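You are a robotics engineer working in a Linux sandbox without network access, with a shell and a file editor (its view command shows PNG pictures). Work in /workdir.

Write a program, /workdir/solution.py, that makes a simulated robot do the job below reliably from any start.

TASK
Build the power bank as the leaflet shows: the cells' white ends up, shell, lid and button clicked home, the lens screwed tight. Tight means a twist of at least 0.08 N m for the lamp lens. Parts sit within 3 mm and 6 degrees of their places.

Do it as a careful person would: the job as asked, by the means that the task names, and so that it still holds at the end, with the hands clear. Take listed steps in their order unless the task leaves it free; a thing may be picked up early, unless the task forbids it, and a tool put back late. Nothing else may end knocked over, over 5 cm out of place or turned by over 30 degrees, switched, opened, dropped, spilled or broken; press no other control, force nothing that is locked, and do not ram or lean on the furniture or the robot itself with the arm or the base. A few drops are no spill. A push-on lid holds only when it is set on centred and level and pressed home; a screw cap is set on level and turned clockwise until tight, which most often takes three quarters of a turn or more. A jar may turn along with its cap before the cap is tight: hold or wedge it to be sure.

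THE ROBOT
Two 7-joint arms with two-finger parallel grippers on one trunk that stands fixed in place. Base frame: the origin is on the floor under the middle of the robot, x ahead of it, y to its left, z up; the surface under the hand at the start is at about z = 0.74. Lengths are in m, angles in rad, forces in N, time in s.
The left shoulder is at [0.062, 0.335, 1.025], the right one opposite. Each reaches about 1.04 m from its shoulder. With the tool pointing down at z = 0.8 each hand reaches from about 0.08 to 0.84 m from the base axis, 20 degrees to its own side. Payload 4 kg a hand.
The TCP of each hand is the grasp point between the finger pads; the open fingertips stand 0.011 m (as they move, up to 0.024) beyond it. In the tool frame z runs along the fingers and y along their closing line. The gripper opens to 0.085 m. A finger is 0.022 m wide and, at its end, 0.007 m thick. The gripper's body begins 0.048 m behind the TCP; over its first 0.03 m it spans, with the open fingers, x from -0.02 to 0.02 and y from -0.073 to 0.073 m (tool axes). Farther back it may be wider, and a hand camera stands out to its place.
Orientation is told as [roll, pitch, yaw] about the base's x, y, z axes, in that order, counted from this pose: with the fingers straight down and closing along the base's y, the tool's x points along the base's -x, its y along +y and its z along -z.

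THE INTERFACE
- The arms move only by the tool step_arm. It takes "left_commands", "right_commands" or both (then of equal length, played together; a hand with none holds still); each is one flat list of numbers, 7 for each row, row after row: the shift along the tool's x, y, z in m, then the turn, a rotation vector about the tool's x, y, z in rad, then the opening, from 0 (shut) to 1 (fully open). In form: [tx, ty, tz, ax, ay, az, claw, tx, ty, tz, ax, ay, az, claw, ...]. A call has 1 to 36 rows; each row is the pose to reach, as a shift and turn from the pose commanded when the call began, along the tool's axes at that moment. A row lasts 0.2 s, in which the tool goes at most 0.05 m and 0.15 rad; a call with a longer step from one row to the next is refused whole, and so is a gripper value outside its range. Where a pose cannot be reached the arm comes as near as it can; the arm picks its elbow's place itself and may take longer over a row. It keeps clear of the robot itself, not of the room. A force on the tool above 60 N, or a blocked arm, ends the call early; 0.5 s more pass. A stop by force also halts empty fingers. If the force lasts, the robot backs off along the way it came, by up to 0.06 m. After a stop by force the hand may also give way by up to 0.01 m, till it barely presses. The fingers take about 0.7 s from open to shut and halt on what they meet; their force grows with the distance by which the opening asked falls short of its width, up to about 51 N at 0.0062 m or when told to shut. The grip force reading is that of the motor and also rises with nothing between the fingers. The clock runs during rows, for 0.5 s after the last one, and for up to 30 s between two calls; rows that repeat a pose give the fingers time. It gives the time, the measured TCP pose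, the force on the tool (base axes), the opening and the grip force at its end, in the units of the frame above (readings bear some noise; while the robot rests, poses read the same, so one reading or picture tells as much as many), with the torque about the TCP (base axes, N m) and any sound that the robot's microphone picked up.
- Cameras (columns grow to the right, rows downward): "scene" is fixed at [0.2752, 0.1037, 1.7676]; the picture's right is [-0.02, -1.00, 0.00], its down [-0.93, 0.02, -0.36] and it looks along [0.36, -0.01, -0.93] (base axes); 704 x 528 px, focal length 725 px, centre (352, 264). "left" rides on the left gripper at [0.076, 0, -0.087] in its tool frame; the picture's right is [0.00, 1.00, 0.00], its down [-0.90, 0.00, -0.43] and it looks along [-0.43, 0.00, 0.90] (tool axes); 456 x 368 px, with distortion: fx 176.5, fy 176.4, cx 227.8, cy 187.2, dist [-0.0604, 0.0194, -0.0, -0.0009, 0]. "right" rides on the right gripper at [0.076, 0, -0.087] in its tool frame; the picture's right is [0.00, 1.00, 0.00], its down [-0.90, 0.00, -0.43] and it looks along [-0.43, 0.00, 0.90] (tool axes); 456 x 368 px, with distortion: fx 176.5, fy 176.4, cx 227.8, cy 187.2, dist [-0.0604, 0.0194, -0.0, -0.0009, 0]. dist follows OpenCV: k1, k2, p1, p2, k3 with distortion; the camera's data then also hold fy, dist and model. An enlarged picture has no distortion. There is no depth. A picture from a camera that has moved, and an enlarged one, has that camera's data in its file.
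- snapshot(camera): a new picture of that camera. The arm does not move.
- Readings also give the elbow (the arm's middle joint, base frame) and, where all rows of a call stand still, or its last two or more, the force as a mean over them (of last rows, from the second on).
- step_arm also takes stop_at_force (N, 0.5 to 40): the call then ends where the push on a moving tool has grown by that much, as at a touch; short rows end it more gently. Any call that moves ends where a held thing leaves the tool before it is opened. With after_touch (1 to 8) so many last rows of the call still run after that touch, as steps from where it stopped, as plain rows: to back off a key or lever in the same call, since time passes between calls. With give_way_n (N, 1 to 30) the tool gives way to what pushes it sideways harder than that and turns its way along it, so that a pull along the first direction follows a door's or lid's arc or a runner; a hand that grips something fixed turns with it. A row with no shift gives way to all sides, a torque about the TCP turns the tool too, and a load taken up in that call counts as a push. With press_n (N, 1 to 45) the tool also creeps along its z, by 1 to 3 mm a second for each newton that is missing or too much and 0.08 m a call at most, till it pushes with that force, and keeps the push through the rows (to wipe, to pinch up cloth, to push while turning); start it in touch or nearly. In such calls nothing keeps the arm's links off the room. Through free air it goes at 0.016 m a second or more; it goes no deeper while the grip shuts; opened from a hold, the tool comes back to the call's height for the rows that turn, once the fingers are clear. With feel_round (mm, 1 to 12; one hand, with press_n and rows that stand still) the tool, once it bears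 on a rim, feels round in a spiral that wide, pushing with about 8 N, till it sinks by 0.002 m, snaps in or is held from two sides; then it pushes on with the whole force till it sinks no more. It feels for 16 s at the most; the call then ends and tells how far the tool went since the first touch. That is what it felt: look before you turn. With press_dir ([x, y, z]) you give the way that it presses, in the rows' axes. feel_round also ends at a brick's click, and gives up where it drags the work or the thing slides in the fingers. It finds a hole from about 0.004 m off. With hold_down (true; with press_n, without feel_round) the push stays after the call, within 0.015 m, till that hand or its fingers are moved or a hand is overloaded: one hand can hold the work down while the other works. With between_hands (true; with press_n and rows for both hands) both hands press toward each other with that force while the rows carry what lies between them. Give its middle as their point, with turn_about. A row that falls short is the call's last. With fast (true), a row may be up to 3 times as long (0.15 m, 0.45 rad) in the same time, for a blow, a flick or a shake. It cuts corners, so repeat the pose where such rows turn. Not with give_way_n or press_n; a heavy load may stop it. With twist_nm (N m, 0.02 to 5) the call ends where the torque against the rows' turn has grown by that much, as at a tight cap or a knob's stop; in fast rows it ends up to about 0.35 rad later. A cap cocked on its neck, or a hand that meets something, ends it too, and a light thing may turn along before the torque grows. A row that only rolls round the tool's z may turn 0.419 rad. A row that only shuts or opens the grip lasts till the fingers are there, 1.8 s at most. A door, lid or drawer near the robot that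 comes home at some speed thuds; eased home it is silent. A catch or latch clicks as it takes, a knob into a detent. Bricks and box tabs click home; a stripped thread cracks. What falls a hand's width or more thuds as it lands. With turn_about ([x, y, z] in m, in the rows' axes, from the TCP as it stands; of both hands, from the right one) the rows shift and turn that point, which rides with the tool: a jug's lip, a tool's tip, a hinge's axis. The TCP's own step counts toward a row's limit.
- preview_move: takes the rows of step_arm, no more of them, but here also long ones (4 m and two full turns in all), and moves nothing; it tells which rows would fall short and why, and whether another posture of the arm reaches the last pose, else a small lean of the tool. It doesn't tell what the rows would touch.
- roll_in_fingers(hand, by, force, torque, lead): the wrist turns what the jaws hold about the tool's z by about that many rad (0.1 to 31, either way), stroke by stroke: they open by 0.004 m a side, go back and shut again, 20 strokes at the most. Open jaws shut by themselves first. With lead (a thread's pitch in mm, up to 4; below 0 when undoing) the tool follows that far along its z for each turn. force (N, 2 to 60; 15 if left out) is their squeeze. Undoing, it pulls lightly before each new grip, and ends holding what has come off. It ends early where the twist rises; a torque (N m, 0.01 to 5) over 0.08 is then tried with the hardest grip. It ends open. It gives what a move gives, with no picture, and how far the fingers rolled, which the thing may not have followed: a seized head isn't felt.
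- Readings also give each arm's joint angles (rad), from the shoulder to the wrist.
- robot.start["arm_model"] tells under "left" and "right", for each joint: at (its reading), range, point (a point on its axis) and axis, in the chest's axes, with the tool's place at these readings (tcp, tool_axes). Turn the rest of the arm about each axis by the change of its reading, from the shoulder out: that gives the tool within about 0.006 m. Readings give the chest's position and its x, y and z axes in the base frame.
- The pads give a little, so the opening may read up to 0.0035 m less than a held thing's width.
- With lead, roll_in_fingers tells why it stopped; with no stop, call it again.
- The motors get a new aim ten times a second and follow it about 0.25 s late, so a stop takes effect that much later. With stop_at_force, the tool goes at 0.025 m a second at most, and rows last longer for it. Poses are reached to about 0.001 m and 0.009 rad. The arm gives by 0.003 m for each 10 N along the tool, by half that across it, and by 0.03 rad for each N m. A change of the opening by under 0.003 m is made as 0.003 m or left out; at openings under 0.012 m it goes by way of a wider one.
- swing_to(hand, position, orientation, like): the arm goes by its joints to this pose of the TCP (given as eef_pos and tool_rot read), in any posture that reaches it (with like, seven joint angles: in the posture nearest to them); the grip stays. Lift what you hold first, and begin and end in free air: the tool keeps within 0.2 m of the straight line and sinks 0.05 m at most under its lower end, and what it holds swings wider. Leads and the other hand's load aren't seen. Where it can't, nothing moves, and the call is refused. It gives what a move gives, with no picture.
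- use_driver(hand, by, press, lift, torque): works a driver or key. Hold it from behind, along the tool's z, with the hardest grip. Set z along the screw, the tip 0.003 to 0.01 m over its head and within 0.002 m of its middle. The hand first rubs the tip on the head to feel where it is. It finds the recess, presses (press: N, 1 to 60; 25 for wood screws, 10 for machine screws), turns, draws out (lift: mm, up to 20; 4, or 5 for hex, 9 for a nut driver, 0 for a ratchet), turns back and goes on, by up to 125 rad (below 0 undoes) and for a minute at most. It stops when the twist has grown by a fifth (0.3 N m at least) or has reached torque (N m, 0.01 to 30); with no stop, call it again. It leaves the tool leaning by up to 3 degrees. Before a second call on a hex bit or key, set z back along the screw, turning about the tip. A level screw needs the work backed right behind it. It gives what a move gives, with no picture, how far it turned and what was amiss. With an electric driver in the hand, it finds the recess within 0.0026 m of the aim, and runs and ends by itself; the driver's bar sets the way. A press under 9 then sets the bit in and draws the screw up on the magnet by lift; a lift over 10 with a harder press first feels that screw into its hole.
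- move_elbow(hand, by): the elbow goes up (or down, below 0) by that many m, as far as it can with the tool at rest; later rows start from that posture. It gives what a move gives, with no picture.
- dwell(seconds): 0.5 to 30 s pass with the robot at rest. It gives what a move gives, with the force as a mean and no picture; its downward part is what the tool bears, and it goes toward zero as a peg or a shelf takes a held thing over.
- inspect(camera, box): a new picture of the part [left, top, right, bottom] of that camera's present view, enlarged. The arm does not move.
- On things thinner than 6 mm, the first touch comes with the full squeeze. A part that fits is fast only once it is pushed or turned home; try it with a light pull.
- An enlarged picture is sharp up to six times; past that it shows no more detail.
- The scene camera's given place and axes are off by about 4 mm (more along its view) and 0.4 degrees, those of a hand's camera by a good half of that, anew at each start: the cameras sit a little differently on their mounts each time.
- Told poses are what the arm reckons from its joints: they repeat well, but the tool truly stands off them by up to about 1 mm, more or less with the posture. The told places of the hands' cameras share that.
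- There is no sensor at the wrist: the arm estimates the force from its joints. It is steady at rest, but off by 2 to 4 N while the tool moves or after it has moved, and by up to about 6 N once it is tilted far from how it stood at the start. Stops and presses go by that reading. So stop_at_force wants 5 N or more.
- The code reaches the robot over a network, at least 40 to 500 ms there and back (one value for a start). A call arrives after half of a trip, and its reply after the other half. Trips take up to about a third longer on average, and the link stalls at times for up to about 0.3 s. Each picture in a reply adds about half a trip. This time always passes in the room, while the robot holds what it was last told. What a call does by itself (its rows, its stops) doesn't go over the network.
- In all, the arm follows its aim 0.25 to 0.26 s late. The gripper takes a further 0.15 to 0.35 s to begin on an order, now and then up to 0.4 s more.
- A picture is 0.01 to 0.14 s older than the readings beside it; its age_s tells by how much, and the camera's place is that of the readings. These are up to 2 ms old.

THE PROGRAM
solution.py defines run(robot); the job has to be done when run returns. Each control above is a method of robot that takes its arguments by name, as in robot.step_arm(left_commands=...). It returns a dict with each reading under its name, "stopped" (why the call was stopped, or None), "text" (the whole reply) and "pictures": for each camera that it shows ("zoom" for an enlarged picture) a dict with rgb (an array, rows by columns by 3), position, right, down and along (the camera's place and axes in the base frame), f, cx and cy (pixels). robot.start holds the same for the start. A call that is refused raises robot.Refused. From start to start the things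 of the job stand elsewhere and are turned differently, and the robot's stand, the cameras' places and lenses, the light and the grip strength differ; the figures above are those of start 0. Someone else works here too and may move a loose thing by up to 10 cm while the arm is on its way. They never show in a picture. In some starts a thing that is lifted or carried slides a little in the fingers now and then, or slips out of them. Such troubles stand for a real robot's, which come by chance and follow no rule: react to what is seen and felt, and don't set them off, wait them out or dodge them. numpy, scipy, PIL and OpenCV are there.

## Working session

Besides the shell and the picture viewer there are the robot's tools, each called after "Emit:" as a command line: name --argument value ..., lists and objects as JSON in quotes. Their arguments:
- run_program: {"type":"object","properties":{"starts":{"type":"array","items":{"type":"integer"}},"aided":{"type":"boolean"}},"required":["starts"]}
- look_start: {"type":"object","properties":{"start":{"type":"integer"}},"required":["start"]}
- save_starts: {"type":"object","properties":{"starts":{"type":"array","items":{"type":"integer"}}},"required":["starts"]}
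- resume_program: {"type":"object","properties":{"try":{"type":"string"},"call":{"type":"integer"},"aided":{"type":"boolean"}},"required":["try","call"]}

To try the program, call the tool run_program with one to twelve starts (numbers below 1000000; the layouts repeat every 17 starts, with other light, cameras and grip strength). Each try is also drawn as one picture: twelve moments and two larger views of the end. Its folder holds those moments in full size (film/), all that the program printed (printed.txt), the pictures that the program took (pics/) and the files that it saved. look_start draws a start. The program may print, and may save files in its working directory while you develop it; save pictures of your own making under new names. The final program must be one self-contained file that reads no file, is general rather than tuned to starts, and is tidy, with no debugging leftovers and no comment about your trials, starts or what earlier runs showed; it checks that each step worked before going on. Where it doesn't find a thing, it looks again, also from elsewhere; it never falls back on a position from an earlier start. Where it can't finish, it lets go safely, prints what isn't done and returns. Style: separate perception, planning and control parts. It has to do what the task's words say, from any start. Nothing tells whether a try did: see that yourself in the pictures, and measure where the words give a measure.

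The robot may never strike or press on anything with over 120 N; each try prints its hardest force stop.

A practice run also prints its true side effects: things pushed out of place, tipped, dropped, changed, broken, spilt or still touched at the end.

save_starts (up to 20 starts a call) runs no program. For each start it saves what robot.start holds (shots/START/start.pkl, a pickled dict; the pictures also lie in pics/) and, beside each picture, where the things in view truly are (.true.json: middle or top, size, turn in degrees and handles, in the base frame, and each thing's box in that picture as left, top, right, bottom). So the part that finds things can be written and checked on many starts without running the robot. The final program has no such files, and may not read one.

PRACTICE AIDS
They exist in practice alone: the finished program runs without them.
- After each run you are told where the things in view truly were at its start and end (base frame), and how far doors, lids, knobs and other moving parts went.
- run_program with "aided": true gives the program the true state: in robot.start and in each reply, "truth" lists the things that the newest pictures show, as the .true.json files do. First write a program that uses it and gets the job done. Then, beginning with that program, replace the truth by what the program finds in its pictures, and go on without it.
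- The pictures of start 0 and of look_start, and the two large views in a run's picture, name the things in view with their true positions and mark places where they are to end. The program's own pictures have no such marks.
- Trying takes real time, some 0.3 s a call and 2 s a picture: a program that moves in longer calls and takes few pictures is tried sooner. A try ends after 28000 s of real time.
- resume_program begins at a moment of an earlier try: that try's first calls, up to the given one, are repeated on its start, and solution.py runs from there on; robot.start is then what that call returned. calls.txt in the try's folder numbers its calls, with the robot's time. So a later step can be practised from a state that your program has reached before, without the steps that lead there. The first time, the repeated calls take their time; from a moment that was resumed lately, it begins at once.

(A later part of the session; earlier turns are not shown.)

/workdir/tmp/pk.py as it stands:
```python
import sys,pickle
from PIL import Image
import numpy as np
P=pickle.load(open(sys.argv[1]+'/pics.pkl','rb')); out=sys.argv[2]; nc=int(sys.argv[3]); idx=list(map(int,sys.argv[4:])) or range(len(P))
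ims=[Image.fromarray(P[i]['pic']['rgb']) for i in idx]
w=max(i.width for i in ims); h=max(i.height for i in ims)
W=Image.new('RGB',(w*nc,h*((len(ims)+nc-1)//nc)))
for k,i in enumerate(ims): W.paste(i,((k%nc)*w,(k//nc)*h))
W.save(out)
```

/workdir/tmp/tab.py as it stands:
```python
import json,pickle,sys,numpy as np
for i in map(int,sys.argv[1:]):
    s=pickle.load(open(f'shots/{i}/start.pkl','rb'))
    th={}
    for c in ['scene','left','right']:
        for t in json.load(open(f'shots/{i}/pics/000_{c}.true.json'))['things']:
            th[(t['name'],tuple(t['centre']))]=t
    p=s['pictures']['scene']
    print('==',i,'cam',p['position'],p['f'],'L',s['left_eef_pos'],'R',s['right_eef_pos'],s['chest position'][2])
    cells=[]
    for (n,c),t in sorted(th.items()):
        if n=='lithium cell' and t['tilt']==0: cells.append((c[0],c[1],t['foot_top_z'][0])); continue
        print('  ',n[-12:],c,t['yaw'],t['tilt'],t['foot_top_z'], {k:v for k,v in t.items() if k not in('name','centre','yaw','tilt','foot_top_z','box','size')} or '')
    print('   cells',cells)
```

View /workdir/start0/pics/000_scene.png

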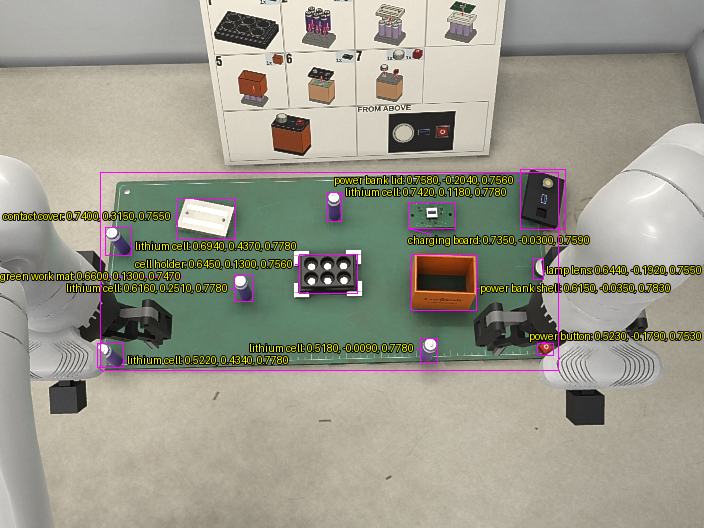

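```bash
cd /workdir && python3 tmp/tab.py 0 1 2 3 4 5 6 7 8 9 10 11 12 13 14 15 16 | cut -c1-260
```

```text
== 0 cam [0.2752 0.1037 1.7676] 725.3 L [0.4806, 0.3563, 1.0139] R [0.4511, -0.0898, 1.0693] 1.025
   cell holder (0.645, 0.13, 0.756) -90.0 0 [0.746, 0.766] 
   arging board (0.735, -0.03, 0.759) -90.0 0 [0.754, 0.765] 
   ontact cover (0.74, 0.315, 0.755) -104.0 0 [0.746, 0.764] 
   een work mat (0.66, 0.13, 0.747) -90.0 0 [0.74, 0.754] 
   lamp lens (0.644, -0.192, 0.755) -164.0 0 [0.746, 0.765] 
   wer bank lid (0.758, -0.204, 0.756) 164.0 10 [0.739, 0.773] 
   r bank shell (0.615, -0.035, 0.783) -94.0 0 [0.746, 0.82] 
   power button (0.523, -0.179, 0.753) -148.0 0 [0.746, 0.761] 
   cells [(0.518, -0.009, 0.746), (0.522, 0.434, 0.746), (0.587, 0.458, 0.746), (0.616, 0.251, 0.746), (0.694, 0.437, 0.746), (0.742, 0.118, 0.746)]
== 1 cam [0.4218 0.1923 1.7368] 606.7 L [0.4187, 0.1891, 1.0838] R [0.4415, -0.1294, 1.0601] 1.0247
   cell holder (0.645, 0.08, 0.756) -90.0 0 [0.746, 0.766] 
   arging board (0.735, -0.08, 0.759) -90.0 0 [0.754, 0.765] 
   ontact cover (0.769, 0.199, 0.755) 44.0 0 [0.746, 0.764] 
   een work mat (0.66, 0.08, 0.747) -90.0 0 [0.74, 0.754] 
   lamp lens (0.553, 0.064, 0.755) -152.0 0 [0.746, 0.765] 
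   wer bank lid (0.744, -0.215, 0.756) 168.0 0 [0.746, 0.767] 
   r bank shell (0.615, -0.085, 0.783) -94.0 0 [0.746, 0.82] 
   power button (0.532, -0.259, 0.747) 67.0 0 [0.74, 0.755] 
   cells [(0.5, 0.356, 0.74), (0.587, 0.121, 0.746), (0.606, 0.177, 0.746), (0.695, 0.339, 0.746), (0.731, 0.006, 0.746), (0.747, 0.095, 0.746)]
== 2 cam [ 0.1849 -0.0866  2.1149] 725.3 L [0.517, 0.1688, 1.0193] R [0.489, -0.2369, 1.0465] 1.0247
   cell holder (0.595, -0.07, 0.756) -90.0 0 [0.746, 0.766] 
   arging board (0.685, -0.23, 0.759) -90.0 0 [0.754, 0.765] 
   ontact cover (0.707, -0.049, 0.755) -39.0 0 [0.746, 0.764] 
   een work mat (0.61, -0.07, 0.747) -90.0 0 [0.74, 0.754] 
   lamp lens (0.531, -0.078, 0.755) 40.0 0 [0.746, 0.765] 
   lithium cell (0.428, 0.212, 0.749) -91.0 90 [0.736, 0.762] 
   wer bank lid (0.629, -0.403, 0.756) -37.0 8 [0.739, 0.773] 
   r bank shell (0.611, -0.283, 0.774) 96.0 90 [0.746, 0.802] 
   power button (0.48, -0.301, 0.753) 157.0 0 [0.746, 0.761] 
   cells [(0.484, 0.054, 0.746), (0.51, -0.149, 0.746), (0.621, 0.121, 0.746), (0.632, 0.228, 0.746), (0.75, 0.042, 0.746)]
== 3 cam [0.1797 0.1571 1.7606] 632.5 L [0.4544, 0.3556, 1.0492] R [0.4522, -0.0833, 1.061] 1.025
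   cell holder (0.595, 0.13, 0.756) -90.0 0 [0.746, 0.766] 
   arging board (0.685, -0.03, 0.759) -90.0 0 [0.754, 0.765] 
   ontact cover (0.732, 0.274, 0.755) 83.0 0 [0.746, 0.764] 
   een work mat (0.61, 0.13, 0.747) -90.0 0 [0.74, 0.754] 
   lamp lens (0.606, -0.211, 0.752) 45.0 14 [0.738, 0.767] 
   wer bank lid (0.719, -0.167, 0.756) -166.0 0 [0.746, 0.767] 
   r bank shell (0.565, -0.08, 0.774) 135.0 90 [0.746, 0.802] 
   power button (0.45, -0.138, 0.749) -113.0 22 [0.74, 0.759] 
   cells [(0.463, 0.356, 0.746), (0.53, 0.448, 0.746), (0.532, 0.191, 0.746), (0.667, 0.251, 0.746), (0.706, 0.095, 0.746), (0.706, 0.383, 0.746)]
== 4 cam [ 0.2599 -0.0223  1.7513] 725.3 L [0.4518, 0.0869, 1.0628] R [0.4794, -0.257, 1.0741] 1.0249
   cell holder (0.645, -0.02, 0.756) -90.0 0 [0.746, 0.766] 
   arging board (0.735, -0.18, 0.759) -90.0 0 [0.754, 0.765] 
   ontact cover (0.753, 0.06, 0.755) 167.0 0 [0.746, 0.764] 
   een work mat (0.66, -0.02, 0.747) -90.0 0 [0.74, 0.754] 
   lamp lens (0.582, -0.317, 0.755) 116.0 0 [0.746, 0.765] 
   wer bank lid (0.731, -0.346, 0.756) -118.0 0 [0.746, 0.767] 
   r bank shell (0.624, -0.134, 0.774) -82.0 90 [0.746, 0.802] 
   power button (0.542, -0.366, 0.747) -167.0 90 [0.74, 0.754] 
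   cells [(0.546, -0.153, 0.746), (0.576, 0.016, 0.746), (0.576, 0.231, 0.746), (0.666, 0.266, 0.746), (0.684, 0.09, 0.746), (0.719, -0.105, 0.746)]
== 5 cam [0.3425 0.4497 1.7731] 503.1 L [0.4227, 0.181, 1.0857] R [0.5017, -0.2098, 0.9901] 1.0247
   cell holder (0.595, 0.13, 0.756) -90.0 0 [0.746, 0.766] 
   arging board (0.685, -0.03, 0.759) -90.0 0 [0.754, 0.765] 
   ontact cover (0.718, 0.159, 0.755) 121.0 0 [0.746, 0.764] 
   een work mat (0.61, 0.13, 0.747) -90.0 0 [0.74, 0.754] 
   lamp lens (0.496, 0.076, 0.755) 90.0 0 [0.746, 0.765] 
   lithium cell (0.428, 0.482, 0.749) 83.0 90 [0.738, 0.76] 
   wer bank lid (0.74, -0.173, 0.756) -172.0 0 [0.746, 0.767] 
   r bank shell (0.565, -0.035, 0.783) -94.0 0 [0.746, 0.82] 
   power button (0.507, -0.106, 0.753) 71.0 0 [0.746, 0.761] 
   cells [(0.47, 0.344, 0.746), (0.502, 0.219, 0.746), (0.632, 0.039, 0.746), (0.716, 0.386, 0.746), (0.752, -0.026, 0.746)]
== 6 cam [0.2167 0.1588 2.1753] 725.3 L [0.5149, 0.1742, 1.0426] R [0.4913, -0.2329, 1.0182] 1.0248
   cell holder (0.645, 0.08, 0.756) -90.0 0 [0.746, 0.766] 
   arging board (0.735, -0.08, 0.759) -90.0 0 [0.754, 0.765] 
   ontact cover (0.753, 0.27, 0.755) 99.0 0 [0.746, 0.764] 
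   een work mat (0.66, 0.08, 0.747) -90.0 0 [0.74, 0.754] 
   lamp lens (0.679, -0.226, 0.755) 148.0 0 [0.746, 0.765] 
   lithium cell (0.562, 0.448, 0.749) 4.0 90 [0.736, 0.762] 
   wer bank lid (0.79, -0.257, 0.755) 160.0 7 [0.739, 0.77] 
   r bank shell (0.635, -0.044, 0.774) -157.0 90 [0.746, 0.802] 
   power button (0.529, -0.205, 0.753) 35.0 0 [0.746, 0.761] 
   cells [(0.527, 0.248, 0.746), (0.547, -0.056, 0.746), (0.626, 0.349, 0.746), (0.673, 0.237, 0.746), (0.712, 0.001, 0.746)]
== 7 cam [ 0.3631 -0.0526  1.7763] 550.6 L [0.4813, 0.2523, 1.0471] R [0.4277, -0.1684, 1.0826] 1.0249
   cell holder (0.645, -0.02, 0.756) -90.0 0 [0.746, 0.766] 
   arging board (0.735, -0.18, 0.759) -90.0 0 [0.754, 0.765] 
   ontact cover (0.784, 0.125, 0.755) -94.0 0 [0.746, 0.764] 
   een work mat (0.66, -0.02, 0.747) -90.0 0 [0.74, 0.754] 
   lamp lens (0.78, -0.316, 0.755) -166.0 0 [0.746, 0.765] 
   ini computer (0.542, 0.597, 0.774) -90.0 0 [0.746, 0.802] 
   wer bank lid (0.514, -0.178, 0.756) 155.0 0 [0.746, 0.767] 
   r bank shell (0.619, -0.126, 0.774) 109.0 90 [0.746, 0.802] 
   power button (0.47, -0.326, 0.747) 111.0 0 [0.74, 0.755] 
   white plug (0.427, 0.569, 0.751) -90.0 90 [0.746, 0.756] 
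   cells [(0.516, 0.259, 0.746), (0.558, 0.18, 0.746), (0.561, 0.07, 0.746), (0.681, 0.145, 0.746), (0.709, 0.219, 0.746), (0.71, 0.027, 0.746)]
== 8 cam [0.0895 0.7731 1.0504] 725.3 L [0.4794, 0.2554, 1.0325] R [0.4448, -0.1165, 1.0523] 1.0248
   cell holder (0.645, 0.08, 0.756) -90.0 0 [0.746, 0.766] 
   arging board (0.735, -0.08, 0.759) -90.0 0 [0.754, 0.765] 
   ontact cover (0.772, 0.179, 0.755) 117.0 0 [0.746, 0.764] 
   een work mat (0.66, 0.08, 0.747) -90.0 0 [0.74, 0.754] 
   lamp lens (0.797, -0.221, 0.755) -41.0 0 [0.746, 0.765] 
   wer bank lid (0.722, -0.239, 0.756) -66.0 0 [0.746, 0.767] 
   r bank shell (0.631, -0.023, 0.774) -28.0 90 [0.746, 0.802] 
   power button (0.454, -0.135, 0.747) 164.0 0 [0.74, 0.755] 
   cells [(0.523, 0.359, 0.746), (0.555, 0.406, 0.746), (0.589, 0.117, 0.746), (0.599, 0.334, 0.746), (0.665, 0.199, 0.746), (0.741, 0.016, 0.746)]
== 9 cam [0.3586 0.0955 1.7825] 579.0 L [0.4903, 0.234, 1.0061] R [0.516, -0.1703, 1.0324] 1.0249
   cell holder (0.595, 0.08, 0.756) -90.0 0 [0.746, 0.766] 
   arging board (0.685, -0.08, 0.759) -90.0 0 [0.754, 0.765] 
   ontact cover (0.677, 0.114, 0.755) 86.0 0 [0.746, 0.764] 
   een work mat (0.61, 0.08, 0.747) -90.0 0 [0.74, 0.754] 
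   lamp lens (0.499, -0.099, 0.755) 135.0 0 [0.746, 0.765] 
   bank leaflet (0.878, 0.088, 0.873) -91.0 0 [0.74, 1.005] 
   wer bank lid (0.655, -0.229, 0.756) 46.0 0 [0.746, 0.767] 
   r bank shell (0.598, -0.061, 0.774) 36.0 90 [0.746, 0.802] 
   power button (0.38, -0.132, 0.747) 79.0 0 [0.74, 0.755] 
   cells [(0.483, 0.202, 0.746), (0.524, 0.38, 0.746), (0.526, 0.131, 0.746), (0.582, 0.218, 0.746), (0.627, 0.23, 0.746), (0.706, 0.345, 0.746)]
== 10 cam [0.3205 0.0894 1.7362] 682.3 L [0.5026, 0.2084, 0.9945] R [0.4833, -0.2491, 1.029] 1.0248
   cell holder (0.595, 0.03, 0.756) -90.0 0 [0.746, 0.766] 
   arging board (0.685, -0.13, 0.759) -90.0 0 [0.754, 0.765] 
   ontact cover (0.694, 0.126, 0.755) 93.0 0 [0.746, 0.764] 
   een work mat (0.61, 0.03, 0.747) -90.0 0 [0.74, 0.754] 
   lamp lens (0.5, -0.145, 0.755) -67.0 0 [0.746, 0.765] 
   lithium cell (0.562, 0.392, 0.749) -180.0 90 [0.736, 0.762] 
   bank leaflet (0.879, 0.048, 0.873) -92.0 0 [0.74, 1.005] 
   wer bank lid (0.525, -0.057, 0.756) 179.0 0 [0.746, 0.767] 
   r bank shell (0.598, -0.139, 0.774) -15.0 90 [0.746, 0.802] 
   power button (0.515, -0.267, 0.753) -95.0 0 [0.746, 0.761] 
   cells [(0.451, 0.196, 0.74), (0.5, 0.085, 0.746), (0.523, 0.015, 0.746), (0.636, 0.098, 0.746), (0.704, -0.054, 0.746)]
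== 11 cam [ 0.3439 -0.0158  1.8163] 601.9 L [0.4868, 0.2405, 1.0176] R [0.5083, -0.1925, 1.0238] 1.0248
   cell holder (0.645, 0.08, 0.756) -90.0 0 [0.746, 0.766] 
   arging board (0.735, -0.08, 0.759) -90.0 0 [0.754, 0.765] 
   ontact cover (0.743, 0.29, 0.755) -68.0 0 [0.746, 0.764] 
   een work mat (0.66, 0.08, 0.747) -90.0 0 [0.74, 0.754] 
   lamp lens (0.799, -0.18, 0.755) 145.0 0 [0.746, 0.765] 
   lithium cell (0.472, -0.074, 0.749) -90.0 90 [0.736, 0.762] 
   wer bank lid (0.788, -0.252, 0.755) 165.0 7 [0.739, 0.771] 
   r bank shell (0.731, 0.034, 0.774) 85.0 90 [0.746, 0.802] 
   power button (0.494, -0.251, 0.747) 100.0 90 [0.74, 0.754] 
   cells [(0.553, 0.354, 0.746), (0.581, 0.109, 0.746), (0.617, 0.302, 0.746), (0.633, 0.147, 0.746), (0.748, 0.154, 0.746)]
== 12 cam [0.2856 0.0389 1.762 ] 684.4 L [0.4696, 0.2741, 1.0366] R [0.4335, -0.1532, 1.0723] 1.0248
   cell holder (0.645, 0.08, 0.756) -90.0 0 [0.746, 0.766] 
   arging board (0.735, -0.08, 0.759) -90.0 0 [0.754, 0.765] 
   ontact cover (0.706, 0.265, 0.755) -65.0 0 [0.746, 0.764] 
   een work mat (0.66, 0.08, 0.747) -90.0 0 [0.74, 0.754] 
   lamp lens (0.498, -0.07, 0.752) -42.0 14 [0.739, 0.766] 
   wer bank lid (0.764, -0.251, 0.756) -84.0 0 [0.746, 0.767] 
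   r bank shell (0.616, -0.044, 0.774) 36.0 90 [0.746, 0.802] 
   power button (0.483, -0.128, 0.747) 59.0 0 [0.74, 0.755] 
   cells [(0.541, -0.002, 0.746), (0.541, 0.282, 0.746), (0.554, 0.063, 0.746), (0.624, 0.351, 0.746), (0.747, 0.134, 0.746), (0.8, -0.013, 0.746)]
== 13 cam [0.277  0.2431 1.7446] 606.1 L [0.5024, 0.292, 1.0249] R [0.4446, -0.1164, 1.0685] 1.0249
   cell holder (0.595, 0.08, 0.756) -90.0 0 [0.746, 0.766] 
   arging board (0.685, -0.08, 0.759) -90.0 0 [0.754, 0.765] 
   ontact cover (0.629, 0.228, 0.755) 167.0 0 [0.746, 0.764] 
   een work mat (0.61, 0.08, 0.747) -90.0 0 [0.74, 0.754] 
   lamp lens (0.582, -0.239, 0.755) 85.0 0 [0.746, 0.765] 
   wer bank lid (0.704, -0.23, 0.756) -98.0 0 [0.746, 0.767] 
   r bank shell (0.565, -0.085, 0.783) -94.0 0 [0.746, 0.82] 
   power button (0.433, -0.196, 0.747) 24.0 0 [0.74, 0.755] 
   cells [(0.487, 0.338, 0.746), (0.491, 0.112, 0.746), (0.499, 0.282, 0.746), (0.646, 0.361, 0.746), (0.68, 0.131, 0.746), (0.739, -0.026, 0.746)]
== 14 cam [0.4193 0.1684 1.7685] 681.3 L [0.4682, 0.2759, 1.0879] R [0.4519, -0.0819, 1.0534] 1.0249
   cell holder (0.645, 0.13, 0.756) -90.0 0 [0.746, 0.766] 
   arging board (0.735, -0.03, 0.759) -90.0 0 [0.754, 0.765] 
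   ontact cover (0.702, 0.301, 0.755) 154.0 0 [0.746, 0.764] 
   een work mat (0.66, 0.13, 0.747) -90.0 0 [0.74, 0.754] 
   lamp lens (0.781, -0.152, 0.755) 78.0 0 [0.746, 0.765] 
   wer bank lid (0.653, -0.203, 0.756) -170.0 11 [0.739, 0.773] 
   r bank shell (0.645, 0.009, 0.774) 40.0 90 [0.746, 0.802] 
   power button (0.511, -0.176, 0.753) 51.0 0 [0.746, 0.761] 
   cells [(0.527, 0.423, 0.746), (0.552, -0.006, 0.746), (0.592, 0.279, 0.746), (0.683, 0.447, 0.746), (0.71, 0.212, 0.746), (0.769, 0.194, 0.746)]
== 15 cam [ 0.2119 -0.37    2.0634] 725.3 L [0.464, 0.2829, 1.0792] R [0.4408, -0.1303, 1.066] 1.0248
   cell holder (0.595, 0.03, 0.756) -90.0 0 [0.746, 0.766] 
   arging board (0.685, -0.13, 0.759) -90.0 0 [0.754, 0.765] 
   ontact cover (0.677, 0.245, 0.755) 76.0 0 [0.746, 0.764] 
   een work mat (0.61, 0.03, 0.747) -90.0 0 [0.74, 0.754] 
   lamp lens (0.584, -0.266, 0.755) -24.0 0 [0.746, 0.765] 
   wer bank lid (0.697, -0.309, 0.755) 154.0 7 [0.739, 0.771] 
   r bank shell (0.576, -0.147, 0.774) -140.0 90 [0.746, 0.802] 
   power button (0.469, -0.193, 0.753) -161.0 0 [0.746, 0.761] 
   cells [(0.49, 0.164, 0.746), (0.491, 0.093, 0.746), (0.537, 0.335, 0.746), (0.638, 0.101, 0.746), (0.686, -0.029, 0.746), (0.738, 0.278, 0.746)]
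== 16 cam [0.3505 0.6691 1.5104] 655.8 L [0.4982, 0.2163, 1.0495] R [0.5004, -0.2123, 1.0233] 1.0248
   cell holder (0.595, 0.03, 0.756) -90.0 0 [0.746, 0.766] 
   arging board (0.685, -0.13, 0.759) -90.0 0 [0.754, 0.765] 
   ontact cover (0.654, 0.246, 0.755) -109.0 0 [0.746, 0.764] 
   een work mat (0.61, 0.03, 0.747) -90.0 0 [0.74, 0.754] 
   lamp lens (0.502, -0.098, 0.755) 29.0 0 [0.746, 0.765] 
   wer bank lid (0.693, -0.278, 0.756) 42.0 0 [0.746, 0.767] 
   r bank shell (0.582, -0.126, 0.774) -67.0 90 [0.746, 0.802] 
   power button (0.475, -0.257, 0.753) 164.0 0 [0.746, 0.761] 
   cells [(0.503, 0.302, 0.746), (0.515, 0.357, 0.746), (0.532, 0.084, 0.746), (0.676, 0.027, 0.746), (0.715, 0.264, 0.746), (0.717, 0.076, 0.746)]
```

```bash
cd /workdir && for f in dev/d1.py dev/d2.py dev/d3.py dev/d4.py; do echo "== $f"; cat $f; done | cut -c1-220; cat dev/explore2.py
```

```text
== dev/d1.py
import sys; sys.path.insert(0,'/workdir/dev')
from dims import *
np.set_printoptions(suppress=True,precision=2,linewidth=150)
P=pickle.load(open('runs/006_start13/pics.pkl','rb'))
def holder(p):
    top=p['h']
    out=[Patch(np.r_[block(p['L'],p['W'],p['zb'],p['zs']),block(p['pl'],p['pw'],p['zs'],top-1.2)],'dark'),Patch(rectangle(p['tl'],p['tw'],top),'bright',Z)]
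    for x in(-1,0,1):
        for y in(-.5,.5):
            out+=[Patch(circle(p['d1'],top,x*p['px'],y*p['py']),'dark',Z),Patch(circle(p['dd'],p['zd'],x*p['px'],y*p['py']),'bright',Z)]
    return out
par=dict(L=84,W=56,h=20,zb=0,zs=12,pl=78,pw=50,tl=75.8,tw=47.8,d1=21.7,dd=10,zd=5.1,px=24,py=23)
T0=make_pose([0.595,0.08,0.746],turn(-90*DEG*Z))
def calib(ks):
    V=[View(P[k]['pic'],told(P[k]['pic'])) for k in ks]
    p2,T=solve(V,[T0]*len(V),holder,par,['L','W','zs','tl','tw','d1','dd','zd','py'],reaches=(20,12,8,5,4,3,3))
    C=[inverse(v.camera)@t for v,t in zip(V,T)]
    def f(x):
        return np.concatenate([difference(nudged(T0,x[6:]),nudged(v.camera,x[:6])@c)*[1e3,1e3,1e3,200,200,200] for v,c in zip(V,C)]+[x[:3]*20])
    r=least_squares(f,np.zeros(12)); print('cam',r.x[:3]/MM,r.x[3:6]/DEG,'holder',r.x[6:9]/MM,r.x[9:]/DEG); print(r.fun[:-3].reshape(-1,6))
    return r.x
if __name__=='__main__':
    xl=calib([0,23,24,25,26,27]); xr=calib([35,36,37])
    pickle.dump((xl,xr),open('tmp/cal13.pkl','wb'))
    V=[View(P[k]['pic'],nudged(told(P[k]['pic']),xl[:6])) for k in range(19)]
    _,T=solve(V,[T0]*len(V),holder,par,[],reaches=(12,8,5,4,3,3))
    R=P[0]['pose'][:3,:3]; t0=None
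    for k in range(19):
        c=T0@inverse(T[k])@V[k].camera
        C=inverse(V[k].camera)@T[k]; vis=V[k].camera[:3,3]-(T[k][:3,3]-T[0][:3,3])
        row=np.r_[R.T@P[k]['pose'][:3,3],R.T@V[k].camera[:3,3],R.T@vis]/MM
        if t0 is None: t0=row
        print('%-22s'%P[k]['label'],'eef',(row-t0)[:3],'cam',(row-t0)[3:6],'vision',(row-t0)[6:])
== dev/d2.py
import sys; sys.path.insert(0,'/workdir/dev')
from d1 import *
import d1
def holder2(p): return holder(p)[1:]
par.update(tl=75.82,tw=47.84,d1=21.66,dd=10.08,zd=4.97)
def calib(ks):
    V=[View(P[k]['pic'],told(P[k]['pic'])) for k in ks]
    p2,T=solve(V,[T0]*len(V),holder2,par,[],reaches=(20,12,8,5,4,3,3))
    C=[inverse(v.camera)@t for v,t in zip(V,T)]
    def f(x):
        return np.concatenate([difference(nudged(T0,x[6:]),nudged(v.camera,x[:6])@c)*[1e3,1e3,1e3,200,200,200] for v,c in zip(V,C)]+[x[8:9]*1e4])
    r=least_squares(f,np.zeros(12)); print('cam',r.x[:3]/MM,r.x[3:6]/DEG,'holder',r.x[6:9]/MM,r.x[9:]/DEG)
    return r.x
cal={'left':calib([0,23,24,25,26,27]),'right':calib([35,36,37])}
pickle.dump(cal,open('tmp/cal13.pkl','wb'))
a=25.5*DEG
MOUNT=make_pose([.076,0,-.087],np.array([[0,1,0],[-np.cos(a),0,-np.sin(a)],[-np.sin(a),0,np.cos(a)]]).T)
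def tip(w): return 11+np.sqrt(57.1**2-(w/2-5)**2)-43.0
ims=[]
for k in(19,20,21,22,38,39):
    w=P[k]['w']*1e3; print(P[k]['hand'],w,end=' ')
    v=View(P[k]['pic'],nudged(MOUNT,cal[P[k]['hand']][:6]))
    def pads(p):
        return [Patch(np.array([[11,p['y0']+s*(w/2+y),tip(w)-z] for y in(p['yi'],p['yo']) for z in(p['z0'],p['z1'])])*MM,'bright',X) for s in(-1,1)]
    p=dict(yi=1.2,yo=6.5,z0=3,z1=37.5,y0=0)
    for reach in(9,6,4,3):
        M=match(v,pads(p),np.eye(4),reach)
        r=least_squares(lambda x:resid(v,pads(dict(zip(p,x))),np.eye(4),M),list(p.values()),loss='cauchy',f_scale=reach/5); p=dict(zip(p,r.x))
    print({a:round(float(b),2) for a,b in p.items()})
    ims.append(draw(v,pads(p),np.eye(4),1))
sheet(ims,3,'tmp/a.png')
== dev/d3.py
import sys; sys.path.insert(0,'/workdir/dev')
from dims import *
np.set_printoptions(suppress=True,precision=2,linewidth=150,legacy='1.25')
P=pickle.load(open('runs/006_start13/pics.pkl','rb')); cal=pickle.load(open('tmp/cal13.pkl','rb'))
def views(ks): return [View(P[k]['pic'],nudged(told(P[k]['pic']),cal[P[k]['hand']][:6])) for k in ks]
def cover(p): return [Patch(block(p['L'],p['W'],0,p['h']),'bright'),Patch(rectangle(p['L'],p['W'],p['h']),'bright',Z)]+[Patch(rectangle(p['sl'],p['sw'],p['h']+.1,0,s*p['sy']),'any',Z) for s in(-1,1)]+[Patch(circle(p['pd'
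def cell(p): return [Patch(np.r_[circle(p['d'],p['z0']),circle(p['d'],p['z1'])],'purple'),Patch(circle(p['dw'],p['h']),'bright',Z)]
def shell(p): return [Patch(block(p['L'],p['W'],0,p['h']),'warm'),Patch(rectangle(p['L'],p['W'],p['h']),'bright',Z),Patch(rectangle(p['il'],p['iw'],p['iz']),'dark',Z)]
def board(p): return [Patch(block(p['L'],p['W'],0,p['t']),'green'),Patch(rectangle(p['ul'],p['uw'],p['h']),'bright',Z),Patch(rectangle(p['kl'],p['kw'],p['h']),'dark',Z),Patch(rectangle(p['bl'],p['bw'],p['h'],0,p['by']),'
def lid(p): return [Patch(block(p['L'],p['W'],p['z0'],p['z1']),'dark'),Patch(rectangle(p['L'],p['W'],p['z1']),'any',Z),Patch(rectangle(p['fl'],p['fw'],p['z1']),'bright',Z),Patch(rectangle(p['bl'],p['bw'],p['z1'],0,p['by'
def lens(p): return [Patch(np.r_[circle(p['d'],0),circle(p['d'],p['z1'])],'any'),Patch(circle(p['rd'],p['z2']),'bright',Z),Patch(circle(p['dd'],p['z3']),'any',Z)]
def button(p): return [Patch(np.r_[block(p['s'],p['s'],p['z0'],p['z1']),rectangle(p['t'],p['t'],p['h'])],'warm'),Patch(circle(p['do'],p['h']),'bright',Z),Patch(circle(p['di'],p['h']),'dark',Z)]
J=dict(
 cover=(cover,dict(L=77,W=49,h=10,sl=60,sw=8,sy=11.5,pd=2,pz=18,px=30),[28,29,30,31],(.629,.228,.746),167,'L W h sl sw sy pd pz px'),
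 cell=(cell,dict(d=18,z0=0.5,z1=63,dw=15,h=64.3),[32,33,34],(.646,.361,.746),0,'d z1 dw h'),
 shell=(shell,dict(L=84,W=56,h=74,il=79,iw=51,iz=73),[40,41,42,43],(.565,-.085,.746),-94,'L W h il iw iz'),
 board=(board,dict(L=70,W=42,t=1.6,h=11,ul=14,uw=14,kl=12,kw=5,bl=10,bw=2,by=.8,hd=5,hx=29),[44,45,46],(.685,-.08,.754),-90,'L W h ul uw kl kw bl bw by hd hx'),
 lid=(lid,dict(L=84,W=56,z0=5,z1=14,h=21,fl=14,fw=8,bl=10,bw=2.2,by=.8,yd=8,td=15,bx=-25,rs=17,rx=25),[47,48,49,50],(.704,-.23,.746),-98,'L W z0 h fl fw bl bw by yd td bx rs rx'),
 lens=(lens,dict(d=27,z1=13.5,rd=26.5,z2=14,dd=21,z3=15),[51,52,53,54],(.582,-.239,.746),0,'d z1 rd z2 dd z3'),
 button=(button,dict(s=14,z0=1,z1=14,t=12,h=15,do=6,di=4),[55,56,57,58],(.433,-.196,.74),24,'s z0 z1 t do di'))
ims=[]
for n in sys.argv[1:]:
    mk,par,ks,pos,yaw,free=J[n]; V=views(ks); T0=make_pose(pos,turn(yaw*DEG*Z)); print(n)
    par,T=solve(V,[T0],mk,par,free.split(),reaches=(12,8,8,6,4,3,3),shared=True)
    print('   foot',T[0][:3,3]/MM,turn_vector(T0[:3,:3].T@T[0][:3,:3])/DEG)
    par,T=solve(V,T*len(V),mk,par,free.split()[1:],reaches=(4,3,3,3,3))
    print('   feet',[round(t[2,3]/MM,2) for t in T])
    ims+=[draw(v,mk(par),t,1) for v,t in zip(V,T)][:3]
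sheet(ims,3,'tmp/a.png')
== dev/d4.py
import sys; sys.path.insert(0,'/workdir/dev'); sys.argv=['x']
exec(open('dev/d3.py').read().split('ims=[]')[0])
def rect(v,T,origin,u,w,half,res=0.15):
    a=np.arange(-half[0],half[0],res)*MM; b=np.arange(-half[1],half[1],res)*MM
    G=np.array(origin)*MM+a[None,:,None]*u+b[:,None,None]*w
    return cv2.remap(v.rgb,v.project(apply(T,G)).astype(np.float32),None,cv2.INTER_LINEAR).astype(np.uint8)
def lid2(p): return [Patch(block(p['L'],p['W'],p['z0'],p['z1']),'dark'),Patch(rectangle(p['L'],p['W'],p['z1']),'any',Z),Patch(rectangle(p['fl'],p['fw'],p['z1'],p['fx']),'bright',Z),Patch(rectangle(p['bl'],p['bw'],p['z1']
par=dict(L=84.05,W=56.05,z0=4.3,z1=14.7,h=20.8,fl=16.5,fw=8.2,fx=3.5,bl=12,bw=2.2,by=.9,yd=7.9,td=16,bx=-23,rs=17,rx=27)
V=views([47,48,49,50]); T0=make_pose((.704,-.2308,.746),turn(-97.4*DEG*Z))
par,T=solve(V,[T0]*4,lid2,par,'z0 h fl fw fx bl bw by yd td bx rs rx'.split(),reaches=(6,4,4,4,3,3)); print([t[2,3] for t in T])
ims=[rect(V[1],T[1],(27,0,14.7),Y,X,(14,14),0.07)]
print('lid view dir',T[1][:3,:3].T@unit(apply(T[1],[.027,0,.0147])-V[1].camera[:3,3]))
v=views([42])[0]; S=make_pose((.56446,-.08576,.7456),turn(-93.75*DEG*Z))
p,S=solve([v],[S],shell,dict(L=84.05,W=56.05,h=74.2,il=79,iw=51,iz=73.2),[],reaches=(6,4,3,3))
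im=rect(v,S[0],(0,28,37),-X,-Z,(42,37),0.2); ims.append(im)
d=im[:,90:330].astype(float)[...,0]; prof=(d/np.median(d,1,keepdims=True)).clip(0,1).mean(1)
print([(round(74-k*.2,1),round(1-prof[k],2)) for k in range(90,270,5)])
sheet(ims,2,'tmp/a.png')
def look(q,h,P,yaw,height,ahead,half,label,tilt=0):
    # camera `height` over P, P lies `ahead` beyond the camera's nadir
    T=tool_down([0,0,0],yaw*DEG)@make_pose(rotation=turn(tilt*DEG*Y))
    f=turn(yaw*DEG*Z)@X
    T[:3,3]=np.array(P)+height*Z-ahead*f-T[:3,:3]@[.076,0,-.087]
    if not list(q.k[h].postures(T)): print('skip',label,yaw); return
    a=q.pose(h); d=difference(a,T)
    if np.linalg.norm(d[3:])>0.5 or np.linalg.norm(d[:3])>0.2:
        if a[2,3]<0.93: q.go(h,shifted(a,(0.95-a[2,3])*Z))
        U=shifted(T,max(0,0.95-T[2,3])*Z)
        if not list(q.k[h].postures(U)): print('skip2',label,yaw); return
        q.swing(h,U)
    q.go(h,T,hold=3); q.zoom(h,P,half,label)
    return T
def run(robot):
    q=Q(robot)
    H=[0.595,0.08,0.76]
    q.swing('right',tool_down([0.40,-0.33,1.05],-90*DEG))
    T=look(q,'left',H,-90,0.19,0.0,0.055,'holder')
    for d in [(1,0,0),(-1,0,0),(0,.5,0),(0,-.5,0),(0,0,-10),(0,0,10),(20,0,0),(-20,0,0),(.3,0,0)]:
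        rows=[[*(np.array(d)*MM),0,0,0,1.]]*2
        r=robot.step_arm(left_commands=[float(x) for x in np.ravel(rows)]); q.st.update(r)
        q.zoom('left',H,0.055,'step %s'%(d,)); 
        r=robot.dwell(seconds=1); q.st.update(r); q.zoom('left',H,0.055,'dwell')
    for g in (1,.7,.25,0):
        q.go('left',g=g,hold=4); q.zoom('left',apply(q.pose('left'),[0.011,0,0.003]),0.042,'fingers')
    q.go('left',g=1,hold=3)
    for yaw,hh,ah in [(-90,.34,0),(-90,.18,.07),(180,.19,0),(90,.19,0),(90,.18,.07)]: look(q,'left',H,yaw,hh,ah,0.055,'holder')
    for yaw,hh,ah in [(90,.19,0),(90,.18,.08),(180,.18,.08),(-90,.18,.08)]:
        look(q,'left',[0.629,0.228,0.755],yaw,hh,ah,0.05,'cover')
    for yaw,hh,ah in [(-90,.17,0),(-90,.17,.08),(90,.17,.08)]:
        look(q,'left',[0.646,0.361,0.778],yaw,hh,ah,0.035,'cell')
    q.go('left',shifted(q.pose('left'),.1*Z)); q.swing('left',tool_down([0.40,0.45,1.05],-90*DEG))
    for yaw,hh,ah in [(90,.19,0.03),(90,.34,0),(90,.18,.07),(180,.19,0.03),(-90,.19,0)]: look(q,'right',H,yaw,hh,ah,0.055,'holder')
    for g in (.7,1):
        q.go('right',g=g,hold=4); q.zoom('right',apply(q.pose('right'),[0.011,0,0.003]),0.042,'fingers')
    for name,P,half,hh in [('shell',[0.565,-0.085,0.783],0.07,0.19),('board',[0.685,-0.08,0.759],0.045,0.2),('lid',[0.704,-0.23,0.756],0.055,0.16),('lens',[0.582,-0.239,0.755],0.025,0.15),('button',[0.433,-0.196,0.747],0.02,0.14)]:
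        for yaw,ah in [(90,0),(90,.08),(170,.08),(-90,.08)]: look(q,'right',P,yaw,hh,ah,half,name)
```

```bash
cd /workdir && python3 tmp/pk.py runs/006_start13 tmp/a.png 4 0 25 28 29 32 33 40 42 44 45 47 48 51 52 55 56 && cat runs/006_start13/printed.txt | tail -30 | cut -c1-250; python3 - <<'E'
import pickle
s=pickle.load(open('/workdir/shots/0/start.pkl','rb'))
print(s.keys()); print(s['text'][:1500])
import json
print(json.load(open('/workdir/shots/0/pics/000_scene.true.json')))
E
```

```text
zoom 51 lens
go right [ 0.582 -0.243  0.818] err [-0.7 -0.3  0.8] [ 0.1  0.1 -0.2] None [0.148, 0.757, -0.019, 1.513, 0.016, 0.873, -1.747] w 0.0853 F [0.5, 0.6, -0.2] sim 2.2 real 1.0
zoom 52 lens
go right [ 0.582 -0.244  0.95 ] err [0.3 0.2 0.2] [0. 0. 0.] None [0.159, 0.597, -0.003, 1.342, 0.0, 1.204, -1.737] w 0.0853 F [0.7, 0.0, 0.3] sim 1.9 real 0.9
   like [ 0.167  0.606  0.     1.326 -0.     1.209 -0.342]
swing right [ 0.586 -0.24   0.95 ] err [ 0.2 -0.   0.4] [ 0.2  0.  -0.2] None [0.159, 0.607, -0.019, 1.323, 0.016, 1.213, -0.358] w 0.0853 F [-1.4, 0.7, 1.1] sim 4.9 real 2.6
go right [ 0.586 -0.24   0.818] err [ 0.   0.4 -0.2] [-0.2  0.1  0.3] None [0.154, 0.766, -0.019, 1.497, 0.012, 0.878, -0.346] w 0.0853 F [0.0, 0.2, -0.1] sim 2.1 real 1.2
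zoom 53 lens
go right [ 0.586 -0.239  0.95 ] err [-0.1  0.2  0.6] [ 0.  -0.1  0. ] None [0.155, 0.606, -0.019, 1.326, 0.007, 1.21, -0.344] w 0.0853 F [0.4, 0.8, -0.7] sim 2.0 real 1.1
   like [ 0.177  0.599  0.     1.339 -0.     1.203  1.393]
swing right [ 0.582 -0.235  0.95 ] err [ 0.2 -0.2  0.2] [ 0.  -0.1 -0.1] None [0.171, 0.6, -0.01, 1.337, 0.005, 1.204, 1.388] w 0.0853 F [1.0, -0.4, 0.8] sim 5.8 real 3.5
go right [ 0.582 -0.235  0.818] err [-0.1 -0.3 -0.1] [ 0.  -0.1 -0.1] None [0.18, 0.761, 0.003, 1.51, -0.005, 0.873, 1.396] w 0.0853 F [0.7, -0.5, -0.5] sim 2.1 real 1.2
zoom 54 lens
go right [ 0.582 -0.235  0.95 ] err [-0.   0.6  0.9] [0. 0. 0.] None [0.169, 0.599, -0.012, 1.339, 0.007, 1.204, 1.386] w 0.0853 F [0.6, 0.3, -1.4] sim 2.0 real 1.1
   like [ 0.51   0.378  0.     1.713  0.     1.05  -2.08 ]
swing right [ 0.433 -0.12   0.95 ] err [-0.3 -0.7 -0.1] [-0.1  0.   0.1] None [0.525, 0.375, 0.023, 1.717, -0.009, 1.047, -2.07] w 0.0853 F [0.1, -0.3, 0.4] sim 10.8 real 6.2
go right [ 0.433 -0.12   0.8  ] err [0.2 0.1 0. ] [0.  0.  0.1] None [0.531, 0.625, 0.031, 1.901, -0.031, 0.616, -2.051] w 0.0853 F [2.5, -1.1, 0.2] sim 2.1 real 1.5
zoom 55 button
go right [ 0.433 -0.2    0.8  ] err [-0.  -0.3  0. ] [ 0.   0.  -0.3] None [0.332, 0.578, 0.0, 2.012, -0.002, 0.55, -1.908] w 0.0853 F [0.1, -0.3, 0.1] sim 2.2 real 1.3
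zoom 56 button
go right [ 0.433 -0.2    0.95 ] err [-0.2  0.2  0.2] [-0.1 -0.  -0.2] None [0.347, 0.307, 0.019, 1.82, -0.007, 1.012, -1.901] w 0.0853 F [0.4, -1.1, -0.9] sim 1.9 real 1.1
   like [ 0.336  0.32   0.     1.803  0.     1.019 -0.511]
swing right [ 0.437 -0.197  0.95 ] err [-0.1  0.1  0.2] [ 0.2  0.  -0.3] None [0.321, 0.321, -0.023, 1.799, 0.012, 1.023, -0.527] w 0.0853 F [-0.3, -0.9, 0.3] sim 4.9 real 2.9
go right [ 0.437 -0.197  0.8  ] err [ 0.3  0.2 -0.2] [-0.2  0.1  0.2] None [0.321, 0.586, -0.019, 1.995, 0.014, 0.56, -0.52] w 0.0853 F [-0.2, -0.3, 0.2] sim 2.2 real 1.2
zoom 57 button
go right [ 0.437 -0.196  0.95 ] err [0.1 0.3 0.5] [0. 0. 0.] None [0.316, 0.319, -0.024, 1.803, 0.005, 1.019, -0.513] w 0.0853 F [0.0, -1.1, 0.1] sim 2.0 real 1.1
   like [0.351 0.315 0.    1.81  0.    1.017 1.22 ]
swing right [ 0.433 -0.192  0.95 ] err [ 0.3 -0.2  0.1] [ 0.   0.  -0.1] None [0.368, 0.314, 0.023, 1.812, -0.007, 1.016, 1.227] w 0.0853 F [0.4, 0.3, 0.5] sim 5.8 real 3.1
go right [ 0.433 -0.192  0.8  ] err [-0.2  0.1 -0.5] [ 0.   0.  -0.1] None [0.353, 0.583, 0.002, 2.002, 0.0, 0.557, 1.216] w 0.0853 F [-0.5, 0.2, -0.1] sim 2.1 real 1.5
zoom 58 button
dict_keys(['stopped', 'text', 'time', 'left_eef_pos', 'left_tool_rot', 'left_force', 'left_wrist_torque', 'left_width', 'left_gripper_force', 'left_joint angles', 'left_elbow', 'right_eef_pos', 'right_tool_rot', 'right_force', 'right_wrist_torque', 'right_width', 'right_gripper_force', 'right_joint angles', 'right_elbow', 'chest position', 'chest axes', 'pictures', 'arm_model'])
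time: 0.0
left_eef_pos: [0.4806, 0.3563, 1.0139]
left_tool_rot: [0.0, 0.0, 0.002]
left_force: [0.0, 0.0, 0.0]
left_wrist_torque: [0.0, 0.0, 0.0]
left_width: 0.0851
left_gripper_force: 0.1
left_joint angles: [0.449, 0.34, 0.707, 1.625, -0.229, 1.262, -2.843]
left_elbow: [0.193, 0.2739, 1.4202]
right_eef_pos: [0.4511, -0.0898, 1.0693]
right_tool_rot: [0.0, 0.0, 0.0]
right_force: [0.0, 0.0, 0.0]
right_wrist_torque: [0.0, 0.0, 0.0]
right_width: 0.0851
right_gripper_force: 0.0
right_joint angles: [0.278, 0.391, -0.417, 1.33, 0.155, 1.454, 2.457]
right_elbow: [0.213, -0.2918, 1.4149]
chest position: [0.0001, -0.0001, 1.025]
chest axes: [[1.0, 0.0, 0.0], [0.0, 1.0, 0.0], [0.0, 0.0, 1.0]]
{'time_s': 0.0, 'things': [{'name': 'lithium cell', 'centre': [0.587, 0.458, 0.778], 'size': [0.018, 0.018, 0.065], 'yaw': -87.0, 'tilt': 0, 'foot_top_z': [0.746, 0.811]}, {'name': 'lithium cell', 'centre': [0.518, -0.009, 0.778], 'size': [0.018, 0.018, 0.065], 'yaw': -137.0, 'tilt': 0, 'foot_top_z': [0.746, 0.811], 'box': [420, 338, 437, 362]}, {'name': 'lithium cell', 'centre': [0.522, 0.434, 0.778], 'size': [0.018, 0.018, 0.065], 'yaw': 77.0, 'tilt': 0, 'foot_top_z': [0.746, 0.811], 'box': [97, 343, 123, 367]}, {'name': 'lithium cell', 'centre': [0.616, 0.251, 0.778], 'size': [0.018, 0.018, 0.065], 'yaw': -112.0, 'tilt': 0, 'foot_top_z': [0.746, 0.811], 'box': [234, 275, 252, 301]}, {'name': 'lithium cell', 'centre': [0.742, 0.118, 0.778], 'size': [0.018, 0.018, 0.065], 'yaw': -96.0, 'tilt': 0, 'foot_top_z': [0.746, 0.811], 'box': [327, 192, 341, 221]}, {'name': 'lithium cell', 'centre': [0.694, 0.437, 0.778], 'size': [0.018, 0.018, 0.065], 'yaw': 158.0, 'tilt': 0, 'foot_top_z': [0.746, 0.811], 'box': [105, 227, 131, 255]}, {'name': 'contact cover', 'centre': [0.74, 0.315, 0.755], 'size': [0.077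, 0.049, 0.018], 'yaw': -104.0, 'tilt': 0, 'foot_top_z': [0.746, 0.764], 'box': [177, 198, 235, 239]}, {'name': 'charging board', 'centre': [0.735, -0.03, 0.759], 'size': [0.07, 0.042, 0.011], 'yaw': -90.0, 'tilt': 0, 'foot_top_z': [0.754, 0.765], 'box': [408, 202, 455, 228]}, {'name': 'power bank shell', 'centre': [0.615, -0.035, 0.783], 'size': [0.084, 0.056, 0.074], 'yaw': -94.0, 'tilt': 0, 'foot_top_z': [0.746, 0.82], 'box': [411, 254, 476, 310]}, {'name': 'power bank lid', 'centre': [0.758, -0.204, 0.756], 'size': [0.084, 0.056, 0.021], 'yaw': 164.0, 'tilt': 10, 'foot_top_z': [0.739, 0.773], 'box': [520, 169, 565, 229]}, {'name': 'power button', 'centre': [0.523, -0.179, 0.753], 'size': [0.014, 0.014, 0.015], 'yaw': -148.0, 'tilt': 0, 'foot_top_z': [0.746, 0.761], 'box': [537, 343, 553, 355]}, {'name': 'lamp lens', 'centre': [0.644, -0.192, 0.755], 'size': [0.028, 0.028, 0.019], 'yaw': -164.0, 'tilt': 0, 'foot_top_z': [0.746, 0.765], 'box': [533, 258, 543, 279]}, {'name': 'cell holder', 'centre': [0.645, 0.13, 0.756], 'size': [0.084, 0.056, 0.02], 'yaw': -90.0, 'tilt': 0, 'foot_top_z': [0.746, 0.766], 'box': [299, 254, 357, 293]}, {'name': 'green work mat', 'centre': [0.66, 0.13, 0.747], 'size': [0.658, 0.298, 0.014], 'yaw': -90.0, 'tilt': 0, 'foot_top_z': [0.74, 0.754], 'box': [100, 172, 558, 370]}]}
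```

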